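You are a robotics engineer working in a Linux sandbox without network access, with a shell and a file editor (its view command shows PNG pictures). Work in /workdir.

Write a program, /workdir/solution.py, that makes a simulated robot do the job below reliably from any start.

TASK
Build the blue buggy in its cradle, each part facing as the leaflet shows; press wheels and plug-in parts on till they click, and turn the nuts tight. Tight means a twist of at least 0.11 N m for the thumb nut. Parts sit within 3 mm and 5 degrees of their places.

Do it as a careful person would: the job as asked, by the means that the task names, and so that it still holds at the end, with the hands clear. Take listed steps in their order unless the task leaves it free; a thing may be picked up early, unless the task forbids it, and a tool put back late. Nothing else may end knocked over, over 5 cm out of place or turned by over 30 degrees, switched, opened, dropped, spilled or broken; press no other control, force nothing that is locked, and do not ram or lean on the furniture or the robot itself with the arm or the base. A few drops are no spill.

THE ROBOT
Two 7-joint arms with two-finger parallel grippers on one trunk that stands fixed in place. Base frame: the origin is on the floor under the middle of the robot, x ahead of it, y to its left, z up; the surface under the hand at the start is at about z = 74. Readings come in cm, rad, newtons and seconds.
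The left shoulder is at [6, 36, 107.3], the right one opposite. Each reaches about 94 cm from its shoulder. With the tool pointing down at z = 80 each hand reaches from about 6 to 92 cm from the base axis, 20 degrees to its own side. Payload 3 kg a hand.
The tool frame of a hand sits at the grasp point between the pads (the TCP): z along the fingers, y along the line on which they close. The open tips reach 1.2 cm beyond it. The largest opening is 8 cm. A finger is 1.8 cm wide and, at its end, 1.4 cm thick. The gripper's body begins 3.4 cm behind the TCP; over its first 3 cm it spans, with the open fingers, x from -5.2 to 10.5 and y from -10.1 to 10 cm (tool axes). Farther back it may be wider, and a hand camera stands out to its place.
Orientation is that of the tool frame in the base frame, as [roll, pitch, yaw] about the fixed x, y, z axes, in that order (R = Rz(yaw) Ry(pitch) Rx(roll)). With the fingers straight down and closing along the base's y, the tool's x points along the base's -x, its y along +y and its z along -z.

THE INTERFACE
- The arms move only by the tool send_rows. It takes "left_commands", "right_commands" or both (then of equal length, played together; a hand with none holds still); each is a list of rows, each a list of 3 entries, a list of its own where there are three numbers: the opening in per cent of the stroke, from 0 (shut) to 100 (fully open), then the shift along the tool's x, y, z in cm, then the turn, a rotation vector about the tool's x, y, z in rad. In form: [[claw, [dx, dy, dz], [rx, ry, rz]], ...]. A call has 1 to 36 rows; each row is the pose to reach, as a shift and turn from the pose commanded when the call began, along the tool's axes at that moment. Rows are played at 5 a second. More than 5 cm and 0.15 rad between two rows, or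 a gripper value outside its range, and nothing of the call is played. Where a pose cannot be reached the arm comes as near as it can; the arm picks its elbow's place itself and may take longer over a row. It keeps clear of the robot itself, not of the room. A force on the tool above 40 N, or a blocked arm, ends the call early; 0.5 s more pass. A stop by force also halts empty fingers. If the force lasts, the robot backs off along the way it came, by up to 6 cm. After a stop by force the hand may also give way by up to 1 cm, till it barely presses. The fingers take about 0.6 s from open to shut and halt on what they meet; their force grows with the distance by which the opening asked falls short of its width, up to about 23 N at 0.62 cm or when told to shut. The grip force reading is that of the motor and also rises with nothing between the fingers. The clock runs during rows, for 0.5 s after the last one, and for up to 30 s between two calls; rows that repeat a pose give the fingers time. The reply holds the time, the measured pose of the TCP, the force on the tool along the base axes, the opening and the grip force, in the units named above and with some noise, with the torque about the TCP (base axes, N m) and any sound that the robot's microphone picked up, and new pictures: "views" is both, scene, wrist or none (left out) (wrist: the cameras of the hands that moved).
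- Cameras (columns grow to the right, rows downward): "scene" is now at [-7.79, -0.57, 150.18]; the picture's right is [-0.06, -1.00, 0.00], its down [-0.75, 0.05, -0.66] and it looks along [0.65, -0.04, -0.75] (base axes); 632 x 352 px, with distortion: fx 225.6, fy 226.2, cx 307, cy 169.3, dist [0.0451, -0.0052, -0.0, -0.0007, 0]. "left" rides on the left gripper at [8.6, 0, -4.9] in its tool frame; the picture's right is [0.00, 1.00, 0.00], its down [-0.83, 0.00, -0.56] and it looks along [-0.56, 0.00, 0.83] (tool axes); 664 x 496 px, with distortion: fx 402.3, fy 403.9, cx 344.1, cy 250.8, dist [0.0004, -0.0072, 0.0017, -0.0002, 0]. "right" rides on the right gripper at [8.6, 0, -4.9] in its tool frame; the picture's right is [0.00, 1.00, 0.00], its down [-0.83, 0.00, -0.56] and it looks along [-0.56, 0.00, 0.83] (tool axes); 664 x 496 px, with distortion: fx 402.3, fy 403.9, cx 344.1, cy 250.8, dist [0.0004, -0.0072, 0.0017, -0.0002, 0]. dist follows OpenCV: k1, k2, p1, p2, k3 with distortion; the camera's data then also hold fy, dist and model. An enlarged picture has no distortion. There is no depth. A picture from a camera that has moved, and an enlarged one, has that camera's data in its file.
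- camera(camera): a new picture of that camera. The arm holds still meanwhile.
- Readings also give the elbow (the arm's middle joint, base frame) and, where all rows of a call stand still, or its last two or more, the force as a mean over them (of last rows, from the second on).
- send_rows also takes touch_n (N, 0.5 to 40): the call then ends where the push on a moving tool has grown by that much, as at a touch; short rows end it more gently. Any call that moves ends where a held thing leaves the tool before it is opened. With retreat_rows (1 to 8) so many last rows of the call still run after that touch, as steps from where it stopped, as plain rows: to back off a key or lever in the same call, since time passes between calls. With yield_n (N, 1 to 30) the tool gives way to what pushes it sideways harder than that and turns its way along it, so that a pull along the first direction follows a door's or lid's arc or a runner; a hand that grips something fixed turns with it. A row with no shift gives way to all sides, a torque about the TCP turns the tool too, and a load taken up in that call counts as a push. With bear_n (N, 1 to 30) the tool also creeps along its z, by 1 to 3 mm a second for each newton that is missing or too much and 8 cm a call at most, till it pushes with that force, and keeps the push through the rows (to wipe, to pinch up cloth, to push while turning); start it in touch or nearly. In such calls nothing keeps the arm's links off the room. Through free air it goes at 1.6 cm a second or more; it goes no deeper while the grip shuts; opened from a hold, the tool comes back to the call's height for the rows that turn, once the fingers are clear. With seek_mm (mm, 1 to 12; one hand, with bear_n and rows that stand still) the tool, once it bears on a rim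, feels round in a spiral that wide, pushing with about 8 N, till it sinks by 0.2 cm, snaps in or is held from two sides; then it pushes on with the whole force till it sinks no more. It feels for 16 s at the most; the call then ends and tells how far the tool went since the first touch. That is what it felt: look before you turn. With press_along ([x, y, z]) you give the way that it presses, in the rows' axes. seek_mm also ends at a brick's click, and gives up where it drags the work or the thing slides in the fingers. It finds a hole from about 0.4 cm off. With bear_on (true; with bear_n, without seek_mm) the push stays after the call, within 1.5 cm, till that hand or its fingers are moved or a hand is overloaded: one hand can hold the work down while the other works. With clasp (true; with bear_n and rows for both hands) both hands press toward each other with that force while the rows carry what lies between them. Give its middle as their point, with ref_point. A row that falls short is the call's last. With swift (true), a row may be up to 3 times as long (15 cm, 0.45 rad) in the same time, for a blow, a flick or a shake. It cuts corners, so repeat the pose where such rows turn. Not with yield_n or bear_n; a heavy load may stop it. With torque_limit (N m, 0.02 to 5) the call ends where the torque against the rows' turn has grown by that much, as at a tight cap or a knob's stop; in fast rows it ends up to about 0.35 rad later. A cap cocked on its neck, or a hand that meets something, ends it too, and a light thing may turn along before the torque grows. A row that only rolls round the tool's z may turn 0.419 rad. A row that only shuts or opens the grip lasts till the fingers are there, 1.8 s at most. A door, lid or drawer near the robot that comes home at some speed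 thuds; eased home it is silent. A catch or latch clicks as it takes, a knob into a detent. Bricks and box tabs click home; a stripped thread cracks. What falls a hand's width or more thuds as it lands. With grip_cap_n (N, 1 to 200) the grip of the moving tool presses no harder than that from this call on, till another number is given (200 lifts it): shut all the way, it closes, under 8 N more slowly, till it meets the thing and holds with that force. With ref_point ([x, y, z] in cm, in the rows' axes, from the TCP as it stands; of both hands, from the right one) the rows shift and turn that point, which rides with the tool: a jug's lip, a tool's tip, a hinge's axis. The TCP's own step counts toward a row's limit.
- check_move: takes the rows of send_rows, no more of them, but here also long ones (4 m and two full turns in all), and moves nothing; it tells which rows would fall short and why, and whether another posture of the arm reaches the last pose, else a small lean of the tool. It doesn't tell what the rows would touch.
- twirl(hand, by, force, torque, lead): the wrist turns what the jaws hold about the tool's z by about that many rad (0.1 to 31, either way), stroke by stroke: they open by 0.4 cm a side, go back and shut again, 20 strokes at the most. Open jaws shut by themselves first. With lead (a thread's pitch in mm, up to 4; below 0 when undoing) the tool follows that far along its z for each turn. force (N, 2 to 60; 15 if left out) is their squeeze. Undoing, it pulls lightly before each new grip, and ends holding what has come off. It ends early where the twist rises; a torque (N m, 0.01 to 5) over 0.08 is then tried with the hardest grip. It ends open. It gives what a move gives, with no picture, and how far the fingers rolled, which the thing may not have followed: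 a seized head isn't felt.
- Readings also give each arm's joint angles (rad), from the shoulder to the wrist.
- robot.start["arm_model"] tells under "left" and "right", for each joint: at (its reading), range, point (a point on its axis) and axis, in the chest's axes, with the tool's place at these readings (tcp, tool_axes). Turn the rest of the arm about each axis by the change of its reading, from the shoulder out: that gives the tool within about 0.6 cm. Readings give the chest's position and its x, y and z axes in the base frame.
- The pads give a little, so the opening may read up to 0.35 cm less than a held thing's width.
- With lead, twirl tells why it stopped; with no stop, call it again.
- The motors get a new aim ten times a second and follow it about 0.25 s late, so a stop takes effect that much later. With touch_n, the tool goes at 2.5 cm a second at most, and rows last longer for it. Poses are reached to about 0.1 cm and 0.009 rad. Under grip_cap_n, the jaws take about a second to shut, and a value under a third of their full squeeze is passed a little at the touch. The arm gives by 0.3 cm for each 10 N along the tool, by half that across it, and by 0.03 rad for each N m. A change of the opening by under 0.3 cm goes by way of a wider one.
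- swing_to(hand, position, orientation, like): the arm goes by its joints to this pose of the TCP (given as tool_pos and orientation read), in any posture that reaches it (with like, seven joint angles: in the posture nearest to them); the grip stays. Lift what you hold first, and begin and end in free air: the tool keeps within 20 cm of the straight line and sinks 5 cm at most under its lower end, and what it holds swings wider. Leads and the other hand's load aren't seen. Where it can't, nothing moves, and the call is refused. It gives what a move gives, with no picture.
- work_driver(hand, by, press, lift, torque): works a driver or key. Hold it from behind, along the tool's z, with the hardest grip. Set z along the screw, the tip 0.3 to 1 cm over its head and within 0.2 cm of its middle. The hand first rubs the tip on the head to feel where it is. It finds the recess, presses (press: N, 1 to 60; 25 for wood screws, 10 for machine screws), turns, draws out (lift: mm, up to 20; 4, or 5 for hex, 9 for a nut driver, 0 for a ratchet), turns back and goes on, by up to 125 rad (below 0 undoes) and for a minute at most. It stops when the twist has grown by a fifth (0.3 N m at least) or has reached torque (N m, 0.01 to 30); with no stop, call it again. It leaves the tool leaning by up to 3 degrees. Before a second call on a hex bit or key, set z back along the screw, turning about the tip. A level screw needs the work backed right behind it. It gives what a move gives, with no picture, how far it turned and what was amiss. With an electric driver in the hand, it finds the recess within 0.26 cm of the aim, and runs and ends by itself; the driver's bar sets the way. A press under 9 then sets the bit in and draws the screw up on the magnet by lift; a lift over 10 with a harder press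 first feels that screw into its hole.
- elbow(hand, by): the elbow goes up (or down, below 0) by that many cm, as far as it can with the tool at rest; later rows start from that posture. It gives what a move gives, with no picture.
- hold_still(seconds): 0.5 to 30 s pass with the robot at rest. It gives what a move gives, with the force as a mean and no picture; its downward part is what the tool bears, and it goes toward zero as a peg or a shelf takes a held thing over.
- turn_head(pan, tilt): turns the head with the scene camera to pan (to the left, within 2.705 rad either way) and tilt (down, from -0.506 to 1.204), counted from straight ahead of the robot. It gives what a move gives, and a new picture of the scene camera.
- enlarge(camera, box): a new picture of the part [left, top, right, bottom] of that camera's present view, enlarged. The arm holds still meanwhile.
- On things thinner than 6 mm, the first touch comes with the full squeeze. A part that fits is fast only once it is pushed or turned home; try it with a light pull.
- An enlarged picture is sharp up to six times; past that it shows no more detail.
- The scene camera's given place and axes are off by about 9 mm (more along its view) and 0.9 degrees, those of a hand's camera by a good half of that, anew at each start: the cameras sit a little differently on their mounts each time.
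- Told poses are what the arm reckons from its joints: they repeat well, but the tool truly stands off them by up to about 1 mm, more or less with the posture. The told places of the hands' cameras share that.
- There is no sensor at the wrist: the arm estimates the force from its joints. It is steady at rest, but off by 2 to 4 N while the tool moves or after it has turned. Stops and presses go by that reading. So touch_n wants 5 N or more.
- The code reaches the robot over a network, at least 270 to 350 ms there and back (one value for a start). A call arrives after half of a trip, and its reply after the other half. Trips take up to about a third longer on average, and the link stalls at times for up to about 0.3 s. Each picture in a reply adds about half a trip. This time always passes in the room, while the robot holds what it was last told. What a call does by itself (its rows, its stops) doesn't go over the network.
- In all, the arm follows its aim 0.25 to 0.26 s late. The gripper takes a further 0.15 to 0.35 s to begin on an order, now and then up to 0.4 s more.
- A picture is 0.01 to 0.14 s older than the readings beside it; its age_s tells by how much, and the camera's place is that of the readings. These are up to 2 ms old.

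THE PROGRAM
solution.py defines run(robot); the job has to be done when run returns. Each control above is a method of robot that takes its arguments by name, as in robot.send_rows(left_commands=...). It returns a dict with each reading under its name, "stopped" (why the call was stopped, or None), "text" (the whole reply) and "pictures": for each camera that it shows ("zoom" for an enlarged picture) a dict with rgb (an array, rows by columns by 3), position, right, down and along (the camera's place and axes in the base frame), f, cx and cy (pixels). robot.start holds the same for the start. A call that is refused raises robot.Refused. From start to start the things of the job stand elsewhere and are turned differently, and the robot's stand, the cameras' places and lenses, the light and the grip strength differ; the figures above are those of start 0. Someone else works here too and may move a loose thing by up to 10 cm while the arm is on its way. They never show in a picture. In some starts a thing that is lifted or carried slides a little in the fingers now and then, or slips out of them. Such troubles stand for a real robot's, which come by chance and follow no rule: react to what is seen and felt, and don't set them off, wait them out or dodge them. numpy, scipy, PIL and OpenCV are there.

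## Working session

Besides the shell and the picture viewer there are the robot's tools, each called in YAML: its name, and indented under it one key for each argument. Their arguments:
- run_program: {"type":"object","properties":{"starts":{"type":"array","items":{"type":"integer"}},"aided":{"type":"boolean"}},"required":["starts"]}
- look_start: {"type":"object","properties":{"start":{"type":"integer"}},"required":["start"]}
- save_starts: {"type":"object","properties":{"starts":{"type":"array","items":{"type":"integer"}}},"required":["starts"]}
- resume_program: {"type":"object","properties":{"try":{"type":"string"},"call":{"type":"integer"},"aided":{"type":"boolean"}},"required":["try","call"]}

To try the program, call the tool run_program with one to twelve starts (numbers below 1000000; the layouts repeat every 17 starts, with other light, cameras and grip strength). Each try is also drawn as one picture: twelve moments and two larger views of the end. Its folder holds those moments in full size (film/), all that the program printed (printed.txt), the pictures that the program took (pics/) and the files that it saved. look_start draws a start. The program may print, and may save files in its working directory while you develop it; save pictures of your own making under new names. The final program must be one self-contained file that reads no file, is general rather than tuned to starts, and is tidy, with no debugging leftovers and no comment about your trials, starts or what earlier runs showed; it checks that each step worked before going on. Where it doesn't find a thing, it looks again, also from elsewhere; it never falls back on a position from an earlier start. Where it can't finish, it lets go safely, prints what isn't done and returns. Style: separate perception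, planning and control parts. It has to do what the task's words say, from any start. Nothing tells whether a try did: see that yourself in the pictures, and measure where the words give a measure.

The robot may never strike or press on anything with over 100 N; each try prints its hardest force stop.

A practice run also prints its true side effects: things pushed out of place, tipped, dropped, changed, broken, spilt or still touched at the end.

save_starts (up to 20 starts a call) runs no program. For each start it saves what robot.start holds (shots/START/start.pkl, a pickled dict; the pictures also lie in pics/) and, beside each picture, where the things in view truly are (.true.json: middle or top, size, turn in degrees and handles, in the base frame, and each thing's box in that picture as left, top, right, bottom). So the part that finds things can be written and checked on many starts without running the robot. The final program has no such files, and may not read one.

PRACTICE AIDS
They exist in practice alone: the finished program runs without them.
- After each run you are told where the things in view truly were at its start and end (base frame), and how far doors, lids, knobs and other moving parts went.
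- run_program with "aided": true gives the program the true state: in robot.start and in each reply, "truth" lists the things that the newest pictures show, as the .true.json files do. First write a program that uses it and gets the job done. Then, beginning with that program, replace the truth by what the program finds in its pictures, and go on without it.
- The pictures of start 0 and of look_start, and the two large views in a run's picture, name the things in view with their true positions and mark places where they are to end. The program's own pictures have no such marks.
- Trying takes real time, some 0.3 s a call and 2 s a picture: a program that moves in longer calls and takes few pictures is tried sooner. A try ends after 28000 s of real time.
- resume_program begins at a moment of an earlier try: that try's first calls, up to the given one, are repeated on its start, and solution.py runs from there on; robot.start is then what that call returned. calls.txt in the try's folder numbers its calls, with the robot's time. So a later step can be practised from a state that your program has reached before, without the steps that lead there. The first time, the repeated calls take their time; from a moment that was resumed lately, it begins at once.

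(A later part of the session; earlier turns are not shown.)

```bash
cd /workdir && wc -l src/*.py && cat dev/opts.py && cat dev/trailer.py
```

```text
dev/build.sh [final] builds solution.py (dev adds dev/trailer.py: log.txt + rec.pkl per run; touch /workdir/STOP aborts runs). dev/t22.py THRESH layouts = planner-only test.
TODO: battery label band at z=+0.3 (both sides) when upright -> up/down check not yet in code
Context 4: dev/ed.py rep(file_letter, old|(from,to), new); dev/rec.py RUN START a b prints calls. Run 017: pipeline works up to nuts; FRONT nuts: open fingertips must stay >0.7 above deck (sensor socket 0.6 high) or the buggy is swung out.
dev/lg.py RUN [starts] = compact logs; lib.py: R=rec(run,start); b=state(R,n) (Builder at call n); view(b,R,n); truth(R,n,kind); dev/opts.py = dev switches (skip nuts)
   260 src/a_geometry.py
   182 src/b_kit.py
   465 src/c_perception.py
   189 src/cc_world.py
    76 src/d_kinematics.py
   363 src/e_planning.py
   515 src/f_control.py
  2050 total
def _skip(*names):
    f = Builder.install
    Builder.install = lambda s, k: None if k.name in names else f(s, k)
if _START % 17 not in (2, 8, 15): _skip('nut')


# ---- development harness (not part of the final program)
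import os, time, pickle, traceback, sys
cv2.setNumThreads(1)
np.set_printoptions(suppress=True, precision=2, linewidth=250)
_LOG = open(os.environ.get('DEVLOG', 'log.txt'), 'w'); _S = {'clock': 0, 'n': 0, 't0': time.time(), 'truth': [], 'depth': 0}
_NAMES = {'drive motor':'motor','buggy battery':'battery','deck spacer':'spacer','upper deck':'deck','drive wheel':'wheel','thumb nut':'nut','computer board':'computer','driver board':'driver','range finder':'sensor','light bar':'strip'}
def _say(*a): print('%d %.0fs' % (_S['n'], _S['clock']), ' '.join(' '.join(map(str, a)).split()).replace('[ ', '['), file=_LOG, flush=True)
def _rpy(T): return Rotation.from_matrix(T[:3, :3]).as_euler('xyz', degrees=True).round().astype(int)
def _d(A, B):
    s = step_between(A, B); return '%s %s' % (s[:3].round(2), (s[3:] / DEG).round(1))
def _part(p):
    s = '%s %s %s q%.2f' % (p.kind.name, p.middle.round(1), _rpy(p.pose), p.quality)
    c = [t for t in _S['truth'] if _NAMES.get(t['name']) == p.kind.name]
    if c:
        t = min(c, key=lambda t: np.linalg.norm(t['centre'] - p.middle)); s += ' err%s' % (p.middle - t['centre']).round(2)
    return s
def _st(s): return '-' if not s else '%s lean%.0f w%.1f c%.1f' % (s.hand[0], np.arccos(np.clip(-s.tool[2, 2], -1, 1)) / DEG, s.grip.width, s.cost + s.grip.cost)
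def _snap():
    b = _S.get('b')
    if not b: return None
    w = b.world
    return dict(board=w.board, chassis=w.chassis, leaflet=[(x.shape is LEAFLET, x.pose) for x in w.leaflet], buggy=[(p.kind.name, p.pose) for p in w.buggy[1:]],
                filled=[(k.name, i) for k in KINDS for i, s in enumerate(k.seats) if any(s is f for f in w.filled)], loose=[(p.kind.name, p.pose, p.quality, p.examined) for p in w.loose],
                hands={n: (h.mount_error, h.opening, h.kind and (h.kind.name, h.grip.pose, h.grip.width)) for n, h in b.hands.items()}, active=b.stance.hand)
class _Rec:
    def __init__(s, robot):
        s._r = robot; s.start = robot.start; s.Refused = robot.Refused; s._f = open(os.environ.get('DEVREC', 'rec.pkl'), 'wb'); s._dump('start', {}, robot.start)
    def _dump(s, name, kw, r):
        if isinstance(r, dict): r = dict(r, pictures={k: dict(p, rgb=cv2.imencode('.png', p['rgb'])[1]) for k, p in r.get('pictures', {}).items()})
        pickle.dump((name, kw, r, _snap()), s._f); s._f.flush()
    def __getattr__(s, name):
        def f(**kw):
            try: r = getattr(s._r, name)(**kw)
            except s.Refused as e:
                _say('REFUSED', name, str(e)[:150]); s._dump(name, kw, str(e)); raise
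            _S['n'] += 1; _S['clock'] = r.get('clock', _S['clock'])
            if r.get('pictures'): _S['truth'] = r.get('truth', [])
            s._dump(name, kw, r)
            heard = [l for l in r['text'].split('\n') if 'heard' in l]
            h = kw.get('hand') or ('left' if 'left_commands' in kw else 'right')
            if r['stopped'] or heard or name == 'twirl': _say('   ', name, str(r['stopped']).replace('the force on the tool changed by as much as was asked', 'TOUCH').split(';')[0], *heard, 'F', r.get(h + '_force'), r.get('fingers rolled', ''))
            if os.path.exists('/workdir/STOP'): raise SystemExit
            return r
        return f
def _wrap(cls, name, before=None, after=None):
    f = getattr(cls, name)
    def g(self, *a, **k):
        m = before(self, *a, **k) if before else None
        r = f(self, *a, **k)
        if after: after(self, r, m, *a)
        return r
    setattr(cls, name, g)
_wrap(Trouble, '__init__', lambda s, m: _say('TROUBLE', m))
_wrap(World, 'take_stock', lambda s, v: list(s.loose), lambda s, r, m, v: ([_say('  found', _part(p)) for p in s.loose if p not in m and (m or p.quality < 0.7 or p.pose[2, 2] < .99 and p.kind.name not in ('spacer', 'motor'))], _say('stock: missing', [k.name for k in KINDS if s.missing(k)], 'chassis', s.chassis[:3, 3])))
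_wrap(World, 'forget_absent', lambda s, v: list(s.loose), lambda s, r, m, v: [_say('  forgot', _part(p)) for p in m if p not in s.loose])
_wrap(World, 'examine', lambda s, p, v: p.pose, lambda s, r, m, p, v: _say('  examine', _part(p), len(v), 'moved %.2f %.2f' % mismatch(p.kind, m, p.pose)))
_wrap(World, 'confirm', lambda s, p, v: p.pose, lambda s, r, m, p, v: _say('  confirm', r, _part(p), _d(m, p.pose), 'q', np.array(_S['q'][:1] + [max(_S['q'][1:] or [0])])))
_wrap(World, 'prepare', lambda s, *a: _S.update(q=[]))
_wrap(World, 'follow_buggy', lambda s, *a: s.chassis, lambda s, r, m, *a: _say('  buggy %.2f' % r, _d(s.board, s.chassis)))
_wrap(World, 'find_held', lambda s, *a: _S.update(q=[]), lambda s, r, m, p, T, v: _say('  held', _d(inverse(T) @ p.pose @ shift(p.shape.middle), inverse(T) @ r.pose @ shift(p.shape.middle)), 'q', np.array(_S['q'][:1] + [max(_S['q'][1:])]), *_part(r).partition(' err')[1:]))
_wrap(World, 'find_seated', None, lambda s, r, m, k, seat, v: _say('  seated', k.name, _d(s.chassis @ seat @ shift(k.shape.middle), r.pose @ shift(k.shape.middle)), 'q%.2f' % r.quality))
_wrap(Planner, 'next_move', lambda s, *a, **k: time.process_time(), lambda s, m, t, *a: _say('PLAN', _part(m.part).partition(' err')[0] if m.part else None, '|', _st(m.take), '|', _st(m.leave), 'SPOT' if m.seat is None else m.seat[:2, 3], 'HANDOVER' if m.give else '', '%.0fs' % (time.process_time() - t)))
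_wrap(Builder, 'push_home', lambda s, h, *a: h.force, lambda s, r, m, h, seat, goal, *a: _say('  push', r, _d(goal, h.tool), 'dF', h.force - m))
_wrap(Hand, 'close_on', None, lambda s, r, m, k, g: _say('  gap', s.gap, s.readings[s.name + '_grasp_force']))
_wrap(Builder, '__init__', None, lambda s, *a: _S.update(b=s))
_wrap(Planner, 'route', None, lambda s, r, m, *a: r or len(a) > 5 or pickle.dump((_S['n'], _snap(), a[:4]), open('route%d.pkl' % _S['n'], 'wb')))
_wrap(Hand, 'seek', lambda s, *a: s.tool, lambda s, r, m, *a: _say('  SEEK', _d(m, s.tool), r['text'].partition('head pan')[2].partition('\n')[2][:300]))
_judge = judge
def judge(*a, **k):
    p = _judge(*a, **k); _S.setdefault('q', []).append(p.quality); return p
_run = run
_START = int(os.getcwd().rpartition('start')[2] or 0) if 'start' in os.getcwd() else 0
exec(open('/workdir/dev/opts.py').read())
def run(robot):
    try: _run(_Rec(robot))
    except SystemExit: pass
    except Exception: _LOG.write(traceback.format_exc()); print('CRASH')
    _say('END real %.0fs cpu %.0fs' % (time.time() - _S['t0'], time.process_time()))
```

```bash
cd /workdir && cat src/f_control.py
```

```text
# ======================================================================================
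# Control
# ======================================================================================

class Trouble(Exception):
    """A step did not work, and may be tried again."""


class Refusal(Trouble):
    """The robot would not carry out a call."""


class Slip(Trouble):
    """A part has left the fingers."""


class Stuck(Exception):
    """The job cannot go on."""


class Hand:
    """One arm's controls and readings in terms of poses, and what its fingers hold."""

    def __init__(self, robot, name, readings, linkage):
        self.robot, self.name, self.readings, self.linkage = robot, name, readings, linkage
        self.opening, self.mount_error = 8.0, np.eye(4)
        self.kind = self.grip = None

    def call(self, control, **arguments):
        try:
            reply = getattr(self.robot, control)(**arguments)
        except self.robot.Refused as refusal:
            raise Refusal(f'{control} was refused: {refusal}') from None
        self.readings.update(reply)
        return reply

    @property
    def tool(self):
        axes = Rotation.from_euler('xyz', self.readings[self.name + '_orientation'])
        return pose(axes.as_matrix(), self.readings[self.name + '_tool_pos'])

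    @property
    def joints(self):
        return np.array(self.readings[self.name + '_joint angles'])

    @property
    def gap(self):
        return self.readings[self.name + '_finger_gap']

    @property
    def force(self):
        return np.array(self.readings[self.name + '_force'])

    @property
    def load(self):
        return Part(self.kind.shape, self.tool @ inverse(self.grip.pose), self.kind)

    def holds(self, grip):
        return -0.45 < self.gap - grip.width < 0.25

    def bodies(self):
        return [Body(fingers(round(self.gap, 1)), self.tool), Body(PALM, self.tool)] + ([self.load] if self.kind else [])

    def points(self):
        """Rows of a point on the hand or its load, and the room that it needs."""
        points = hand_points(round(self.gap, 1), round(self.gap, 1))
        return np.r_[points, np.insert(apply(inverse(self.grip.pose), self.kind.shape.skin), 3, 0.1, 1)] if self.kind else points

    def send(self, rows, **options):
        """Plays rows of opening (cm), shift and turn."""
        rows = [[float(100 * gap / 8), np.array(move, float).tolist(), np.array(spin, float).tolist()] for gap, move, spin in rows]
        return self.call('send_rows', **{self.name + '_commands': rows}, **options)

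    def move(self, *legs, **options):
        """Goes in straight lines by legs of tool pose and cm per row."""
        rows, last = [], np.zeros(6)
        for target, pace in legs:
            step = step_between(np.eye(4), inverse(self.tool) @ target)
            count = int(max(np.linalg.norm((step - last)[:3]) / pace, np.linalg.norm((step - last)[3:]) / 0.12)) + 1
            rows += [(self.opening, row[:3], row[3:]) for row in np.linspace(last, step, min(count, 36 // len(legs)) + 1)[1:]]
            last = step
        return self.send(rows, **options)

    def reach(self, *legs, within=0.3, **options):
        """Like move, through what should be free air."""
        stopped = self.move(*legs, **options)['stopped']
        distance, angle = apart(self.tool, legs[-1][0])
        if distance > within or angle > 0.05:
            raise Trouble(f'the {self.name} hand fell {distance:.1f} cm short ({stopped})')

    def seek(self, direction, force):
        """Presses along a direction, and feels round for the way in."""
        return self.send([(self.opening, 0 * Z, 0 * Z)] * 8, bear_n=force, seek_mm=4,
                         press_along=(direction @ self.tool[:3, :3]).tolist())

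    def set_fingers(self, opening, **options):
        self.opening = min(8, opening)
        self.send([(self.opening, 0 * Z, 0 * Z)], **options)

    def close_on(self, kind, grip):
        self.set_fingers(0, grip_cap_n=200)
        if not self.holds(grip):
            raise Trouble(f'the fingers closed to {self.gap:.1f} cm on the {kind.name}')
        self.kind, self.grip = kind, grip

    def check_load(self):
        if self.kind and not self.holds(self.grip):
            raise Slip(f'the {self.kind.name} slipped from the fingers')

    def release(self, opening):
        self.kind = self.grip = None
        self.set_fingers(opening)

    def swing(self, joints):
        tool = self.linkage.forward(joints[None])[0][0]
        reply = self.call('swing_to', hand=self.name, position=tool[:3, 3].tolist(), like=joints.tolist(),
                          orientation=Rotation.from_matrix(tool[:3, :3]).as_euler('xyz').tolist())
        self.check_load()
        if apart(self.tool, tool)[0] > 1.5:
            raise Trouble(f'the {self.name} arm did not get there ({reply["stopped"]})')

    def look(self, others=(), at=None, radius=None):
        """A view from the hand's camera, enlarged round a point if one is given."""
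        if at is None:
            picture = self.call('camera', camera=self.name)['pictures'][self.name]
        else:
            whole = self.robot.start['pictures'][self.name]
            size, local = np.array(whole['rgb'].shape[1::-1]), apply(inverse(self.tool @ CAMERA_MOUNT), at)
            half = size * np.clip(whole['f'] * radius / local[2] / size[1], 0.12, 0.5)
            centre = np.clip((whole['cx'], whole['cy']) + whole['f'] * local[:2] / local[2], half, size - half)
            box = [int(v) for v in (*(centre - half), *(centre + half))]
            picture = self.call('enlarge', camera=self.name, box=box)['pictures']['zoom']
        return View(picture, self.mount_error, [self.bodies()[0], *others])

    def roll_range(self):
        """How far the last joint lets the tool roll, back and ahead."""
        sense = np.sign(self.linkage.axes[6] @ self.linkage.tool[:3, 2])
        return np.sort(sense * (np.array([self.linkage.lowest[6] + 0.05, self.linkage.highest[6] - 0.05]) - self.joints[6]))


class Builder:
    """Carries out the steps of the leaflet, and checks each by sight, touch and sound."""

    # Where each hand's camera looks from: x and y (to its own side) of the aim, heading, elevation, distance.
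    SURVEY = [(0, 30, 0, 62, 40), (0, 32, 60, 55, 36), (0, 4, 28, 45, 30), (-3, 4, 0, 70, 36),
              (0, 8, -80, 40, 30), (3, 0, -140, 62, 32), (2, 32, -120, 66, 40)]
    HOVER = 5.0
    NUT_PITCH, NUT_TWIST = 0.08, 0.17
    # The tool's height over the deck while it turns a nut: the fingertips then pass over the sockets.
    NUT_HOLD = 1.95

    def __init__(self, robot):
        self.world = World(find_chassis(View(robot.start['pictures']['scene'])))
        self.planner = Planner(robot.start, self.world)
        readings = dict(robot.start)
        self.hands = {name: Hand(robot, name, readings, self.planner.linkages[name]) for name in HANDS}
        self.stance = Stance()

    # ---- getting about

    def other(self, hand):
        return next(other for other in self.hands.values() if other is not hand)

    def rise(self, hand):
        """Lifts a hand straight up till it is over everything on the table."""
        top = self.planner.aloft(hand.tool, hand.points())
        height = top[2, 3] - hand.tool[2, 3]
        if height > 0.5:
            clear = above(hand.tool, min(height, 2.5))
            hand.reach((clear, 0.9), (self.planner.aloft(clear, hand.points()), 3.5), within=1)
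            hand.check_load()

    def travel(self, stance, tool=None):
        """Swings an arm into a stance's posture, with its hand at or over a tool pose."""
        hand = self.hands[stance.hand]
        self.rise(hand)
        tool = self.planner.aloft(stance.tool if tool is None else tool, hand.points())
        goal = hand.linkage.descend(tool[None], stance.joints[None])[0][0]
        route = self.planner.route(hand.name, hand.joints, goal, hand.points(), self.other(hand).bodies())
        if not route:
            raise Trouble(f'the {hand.name} arm has no free way')
        while route:
            try:
                hand.swing(route[0])
                route.pop(0)
            except Refusal:
                if np.abs(route[0] - hand.joints).max() < 0.3:
                    raise
                route.insert(0, (hand.joints + route[0]) / 2)
        return hand

    def rest(self, hand):
        stance = self.planner.rests[hand.name]
        if apart(hand.tool, stance.tool)[0] > 2:
            self.travel(stance)

    def go(self, stance, tool=None):
        """Like travel, with the other arm put out of the way first."""
        if not stance:
            raise Trouble('no posture reaches there')
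        self.rest(self.other(self.hands[stance.hand]))
        self.stance = stance
        return self.travel(stance, tool)

    # ---- looking

    def look_from(self, stances, at=None, radius=None):
        """Views from those of the stances that can be reached."""
        views = []
        for stance in stances:
            try:
                hand = self.go(stance)
                if hand.opening < 8:
                    hand.set_fingers(8)
                views.append(hand.look((), at, radius))
            except Trouble:
                continue
        return views

    def sweep(self, name, veer=0):
        """Views of one hand's half of the table."""
        side = HANDS[name]
        return self.look_from(
            self.planner.viewpoint(name, apply(self.world.board, (x, y * side, 0)), (heading + veer) * side * DEG, elevation * DEG, distance, 0.5)
            for x, y, heading, elevation, distance in self.SURVEY)

    def circle(self, point, count, elevation, distance, radius=None):
        """Views of a point from several sides, by the hand that has it easiest."""
        first = min((self.planner.viewpoint(name, point, 0, elevation, distance, 3) for name in HANDS),
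                    key=lambda stance: stance.cost + 0.4 * (stance.hand != self.stance.hand))
        if not first:
            return []
        along = (first.tool @ CAMERA_MOUNT)[:3, 2]
        headings = np.arctan2(along[1], along[0]) - HANDS[first.hand] * np.radians([90, -80][:count - 1])
        others = [self.planner.viewpoint(first.hand, point, heading, elevation, distance, 0.6) for heading in headings]
        return self.look_from([first, *others], point if radius else None, radius)

    def survey(self):
        """Finds the chassis, the cameras' true mounts, the board, the leaflet and the parts."""
        world = self.world
        for veer in 0, 25:
            views = {name: self.sweep(name, veer) for name in HANDS}
            everything = sum(views.values(), [])
            for view in everything:
                view.expect(world.fixtures()[:2])
            chassis, errors, counts = calibrate(search_level(CHASSIS, world.chassis, everything, (7, 7, 0.15)), views)
            world.board = world.buggy[0].pose = chassis
            if min(counts) >= 3:
                break
        else:
            raise Stuck('the chassis was not found')
        for hand in self.hands.values():
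            hand.mount_error = errors[hand.name]
            for view in views[hand.name]:
                view.pose, view.tints = view.told @ hand.mount_error, None
        world.find_board(everything)
        world.find_leaflet(everything)
        world.take_stock(everything)

    def review(self, views):
        if views:
            self.world.forget_absent(views)
            self.world.take_stock(views)

    def locate(self, kind, places):
        """Makes sure of the loose parts of a kind, after a look round places where things may have moved.

        While parts are missing, it looks over the whole table again, each time from elsewhere.
        """
        for k, place in enumerate(places):
            if all(np.linalg.norm((place - other)[:2]) > 10 for other in places[:k]):
                self.review(self.circle(np.r_[place[:2], TABLE_HEIGHT + 3], 3, 58 * DEG, 31))
        for veer, name in itertools.product((30, -30, 0), HANDS):
            for part in self.world.parts(kind):
                if not (part.examined or part.upright and part.quality > 0.7):
                    self.world.examine(part, self.circle(part.middle, 2, 50 * DEG, 23, part.shape.radius + 3))
            if self.world.parts(kind) and not (places and self.world.missing(kind)):
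                return
            self.review(self.sweep(name, veer))
        if not self.world.parts(kind):
            raise Stuck(f'no {kind.name} is in sight')

    def check_grip(self, hand, others=()):
        """Sees how the load sits in the fingers, and gives the view."""
        view = hand.look(others)
        hand.check_load()
        held = self.world.find_held(hand.load, hand.tool, view)
        if held.quality < World.POOR:
            raise Trouble(f'the {hand.kind.name} does not sit in the fingers as it should')
        hand.grip = replace(hand.grip, pose=inverse(held.pose) @ hand.tool)
        return view

    # ---- handling

    def take(self, part, stance):
        hand = self.go(stance, above(stance.tool, self.HOVER))
        hand.opening = stance.opening
        hand.reach((above(stance.tool, self.HOVER), 3), within=0.5)
        grip = inverse(part.pose) @ stance.tool
        if not self.world.confirm(part, hand.look()):
            raise Trouble(f'the {part.kind.name} does not lie as it did')
        tool = part.pose @ grip
        if room(tool, hand_points(stance.grip.width + 0.1, stance.opening), self.world.bodies(part)) < -0.5:
            raise Trouble(f'the fingers have no room at the {part.kind.name}')
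        hand.reach((above(tool, 3), 1), (tool, 0.5), touch_n=8, within=0.2)
        hand.close_on(part.kind, stance.grip)
        self.world.loose.remove(part)
        self.rise(hand)

    def hand_over(self, give, receive):
        giver = self.travel(give)
        giver.reach((give.tool, 2))
        grip = inverse(giver.load.pose) @ receive.tool
        self.check_grip(giver)
        taker = self.other(giver)
        taker.set_fingers(receive.opening)
        tool = giver.load.pose @ grip
        if room(tool, hand_points(receive.grip.width, receive.opening), giver.bodies()[:2]) < 0:
            raise Trouble(f'the {giver.kind.name} has slid out of the other hand\'s reach')
        self.travel(receive, tool @ shift(-8 * Z))
        taker.reach((tool @ shift(-4 * Z), 1), (tool, 0.5), touch_n=8, within=0.2)
        taker.close_on(giver.kind, receive.grip)
        giver.release(give.opening)
        giver.reach((giver.tool @ shift(-8 * Z), 1.5), within=1)
        taker.check_load()

    def set_down(self, stance):
        """Puts a hand's load on the board, with allowance for how it has slid in the fingers."""
        hand, tool = self.go(stance), stance.tool
        hand.reach((shift(2.5 * Z) @ tool, 2.5))
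        held = self.world.find_held(hand.load, hand.tool, hand.look())
        adjusted = nearest_twin(hand.kind, tool @ inverse(stance.grip.pose), held.pose) @ inverse(held.pose) @ hand.tool
        if held.quality > World.FAIR and room(adjusted, hand_points(stance.grip.width, stance.opening), self.world.bodies()) > 0:
            tool = adjusted
        hand.move((shift(0.8 * Z) @ tool, 0.5), (shift(-0.05 * Z) @ tool, 0.2), touch_n=9)
        self.world.loose.append(hand.load)
        hand.release(stance.opening)
        self.rise(hand)

    def aim(self, hand, seat):
        """The tool pose that seats the load, from one view of both the load and the buggy."""
        if self.world.follow_buggy([self.check_grip(hand)], [hand.load]) < World.POOR:
            raise Trouble('the buggy is not where it was')
        return nearest_twin(hand.kind, self.world.chassis @ seat, hand.load.pose) @ hand.grip.pose

    def line_up(self, hand, seat):
        """Brings the load to just before its seat, and gives the tool pose that seats it."""
        before = shift(self.world.chassis[:3, :3] @ hand.kind.outward(seat) * (hand.kind.travel + 0.6))
        for _ in range(4):
            goal = self.aim(hand, seat)
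            if room(shift(hand.kind.thread * Z) @ goal, hand_points(hand.grip.width, hand.grip.width), self.world.bodies()) < -0.5:
                raise Trouble(f'the {hand.kind.name} has slid too far in the fingers')
            distance, angle = apart(hand.tool, before @ goal)
            if distance < 0.3 and angle < 0.04:
                return goal
            hand.reach((shift(Z * min(distance, 2) / 2) @ before @ goal, 2), (before @ goal, 0.5))
        raise Trouble(f'the {hand.kind.name} does not stay still in the fingers')

    def push_home(self, hand, seat, goal, harder):
        """Slides the load onto its seat, and tells whether it went all the way, with a click if it should."""
        kind = hand.kind
        outward = self.world.chassis[:3, :3] @ kind.outward(seat)
        beyond, force = (0.45, 11) if kind.joint == 'clicks' else (0.15, 7)

        def home(reply):
            hand.check_load()
            if kind.joint == 'clicks':
                return 'snap' in reply['text']
            return (hand.tool[:3, 3] - goal[:3, 3]) @ outward < kind.thread + 0.17

        legs = (kind.travel + 0.45, 0.15), (kind.thread + 0.2, 0.12 + kind.travel / 15), (kind.thread - beyond - 0.1 * harder, 0.08)
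        return (home(hand.move(*((shift(outward * height) @ goal, pace) for height, pace in legs), touch_n=force + 2 * harder))
                or home(hand.seek(-outward, force + 2 * harder)))

    def screw_down(self, hand, seat, nut):
        """Runs a nut down its thread with a light grip, and turns it on till the wrist feels the twist."""
        opening, deck = 2.7, (self.world.chassis @ seat)[2, 3]
        left = 2 * np.pi * (min(nut.pose[2, 3] - deck + 0.15, nut.kind.thread) / self.NUT_PITCH + 1)
        heading = np.arctan2(-hand.tool[1, 0], -hand.tool[0, 0])
        hold = shift((*nut.pose[:2, 3], deck + self.NUT_HOLD)) @ turn(heading * Z) @ turn(np.pi * Y)
        hand.opening = opening
        hand.reach((shift(Z * max(0.1, hand.tool[2, 3] - hold[2, 3])) @ hold, 1), (hold, 0.5))

        def rolls(gap, start, end):
            return [(gap, 0 * Z, angle * Z) for angle in np.linspace(start, end, int(abs(end - start) / 0.4) + 2)]

        while left > 0.3:
            back, ahead = hand.roll_range()
            stroke = min(left, ahead - back)
            if hand.send(rolls(opening, 0, back) + rolls(0, back, back + stroke), grip_cap_n=9)['stopped']:
                hand.set_fingers(opening)
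                return False
            left -= stroke
        hand.send(rolls(opening, 0, np.mean(hand.roll_range())), grip_cap_n=200)
        return any('torque asked' in (hand.call('twirl', hand=hand.name, by=10, lead=10 * self.NUT_PITCH,
                                                torque=self.NUT_TWIST)['stopped'] or '') for _ in range(3))

    def inspect(self, hand, kind, seat):
        """Lifts the open hand off a seat. Gives the part that is seen there, and whether it sits true."""
        hand.reach((above(hand.tool, 2), 0.7), (above(hand.tool, self.HOVER), 2), within=1)
        views = [hand.look()]
        for second_look in False, True:
            if second_look:
                views = self.circle(part.middle, 2, 45 * DEG, 23, 8) or views
            part = self.world.find_seated(kind, seat, views)
            distance, angle = mismatch(kind, part.pose, self.world.chassis @ seat)
            if part.quality > 0.4 and distance < 0.24 and angle < 4 * DEG:
                return part, True
        return part, False

    def tighten(self, stance, seat):
        """Screws down the nut that a hand has set on its post."""
        hand, part = self.hands[stance.hand], self.hands[stance.hand].load
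        hand.release(stance.opening)
        for attempt in range(3):
            if attempt:
                self.go(stance, shift(2 * Z) @ stance.tool)
            tight = self.screw_down(hand, seat, part)
            part, seated = self.inspect(hand, part.kind, seat)
            offset = apply(inverse(self.world.chassis @ seat), part.middle)
            if tight and seated or part.quality < 0.4 or np.hypot(*offset[:2]) > 0.3:
                return part, tight and seated
        raise Stuck('a nut does not get tight')

    def fit(self, stance, seat):
        """Puts a hand's load on a seat. If it then does not sit there, it counts as loose again."""
        kind = self.hands[stance.hand].kind
        outward = self.world.chassis[:3, :3] @ kind.outward(seat)
        hand = self.go(stance, shift(outward * (kind.travel + 0.6) + 2 * Z) @ stance.tool)
        for attempt in range(4):
            goal = self.line_up(hand, seat)
            if self.push_home(hand, seat, goal, min(attempt, 2)):
                break
            hand.reach((shift(outward * (kind.travel + 0.6)) @ goal, 0.5))
        else:
            raise Trouble(f'the {kind.name} does not go home')
        if kind.joint == 'screws':
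            part, seated = self.tighten(stance, seat)
        else:
            hand.release(stance.opening)
            part, seated = self.inspect(hand, kind, seat)
        if not (seated or kind.joint == 'clicks' and part.quality > 0.4):
            self.world.loose.append(replace(part, quality=0))
            raise Trouble(f'the {kind.name} does not sit in its place')
        self.world.fill(kind, seat)

    def let_go(self):
        """Frees both hands without dropping anything, and lifts them clear."""
        for hand in sorted(self.hands.values(), key=lambda hand: bool(hand.kind)):
            if hand.kind and hand.gap > 0.3:
                self.set_down(self.planner.way_down(hand.name, hand.load, hand.grip))
            elif hand.kind or hand.opening < hand.gap - 0.2:
                hand.release(hand.gap + 0.8)
            self.rise(hand)

    # ---- the job

    def carry_out(self, move):
        self.take(move.part, move.take)
        if move.give:
            self.hand_over(move.give, move.receive)
        if move.seat is None:
            self.set_down(move.leave)
        else:
            self.fit(move.leave, move.seat)

    def install(self, kind):
        """Fills all seats of a kind. After trouble it frees the hands, looks round and plans anew."""
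        world, places, reason = self.world, [], 'it takes too many moves'
        for _ in range(8 + 3 * len(kind.seats)):
            move = Move()
            try:
                self.let_go()
                self.locate(kind, places)
                places = []
                move = self.planner.next_move(world.parts(kind), world.open_seats(kind), self.stance.hand)
                if not move:
                    raise Trouble(f'no hand can get at the {kind.name}')
                self.carry_out(move)
            except Trouble as trouble:
                reason = trouble
                for part in [move.part] if move else world.parts(kind):
                    part.examined, part.quality = False, 0
                    places.append(part.middle)
                if isinstance(trouble, Slip):
                    places += [hand.tool[:3, 3] for hand in self.hands.values() if hand.kind]
                else:
                    self.planner.failures.append(self.stance)
            if not world.open_seats(kind):
                return
        raise Stuck(reason)

    def build(self):
        self.survey()
        for kind in KINDS:
            self.planner.failures = []
            self.install(kind)

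    def withdraw(self):
        self.let_go()
        for hand in sorted(self.hands.values(), key=lambda hand: hand.name != self.stance.hand):
            self.rest(hand)


def run(robot):
    builder = Builder(robot)
    for step in builder.build, builder.withdraw:
        try:
            step()
        except (Trouble, Stuck) as trouble:
            print(f'Stopped: {trouble}.')
    left = [f'{len(seats)} x {kind.name}' for kind in KINDS if (seats := builder.world.open_seats(kind))]
    print(f'Not fitted: {", ".join(left)}.' if left else 'The buggy is built.')
```

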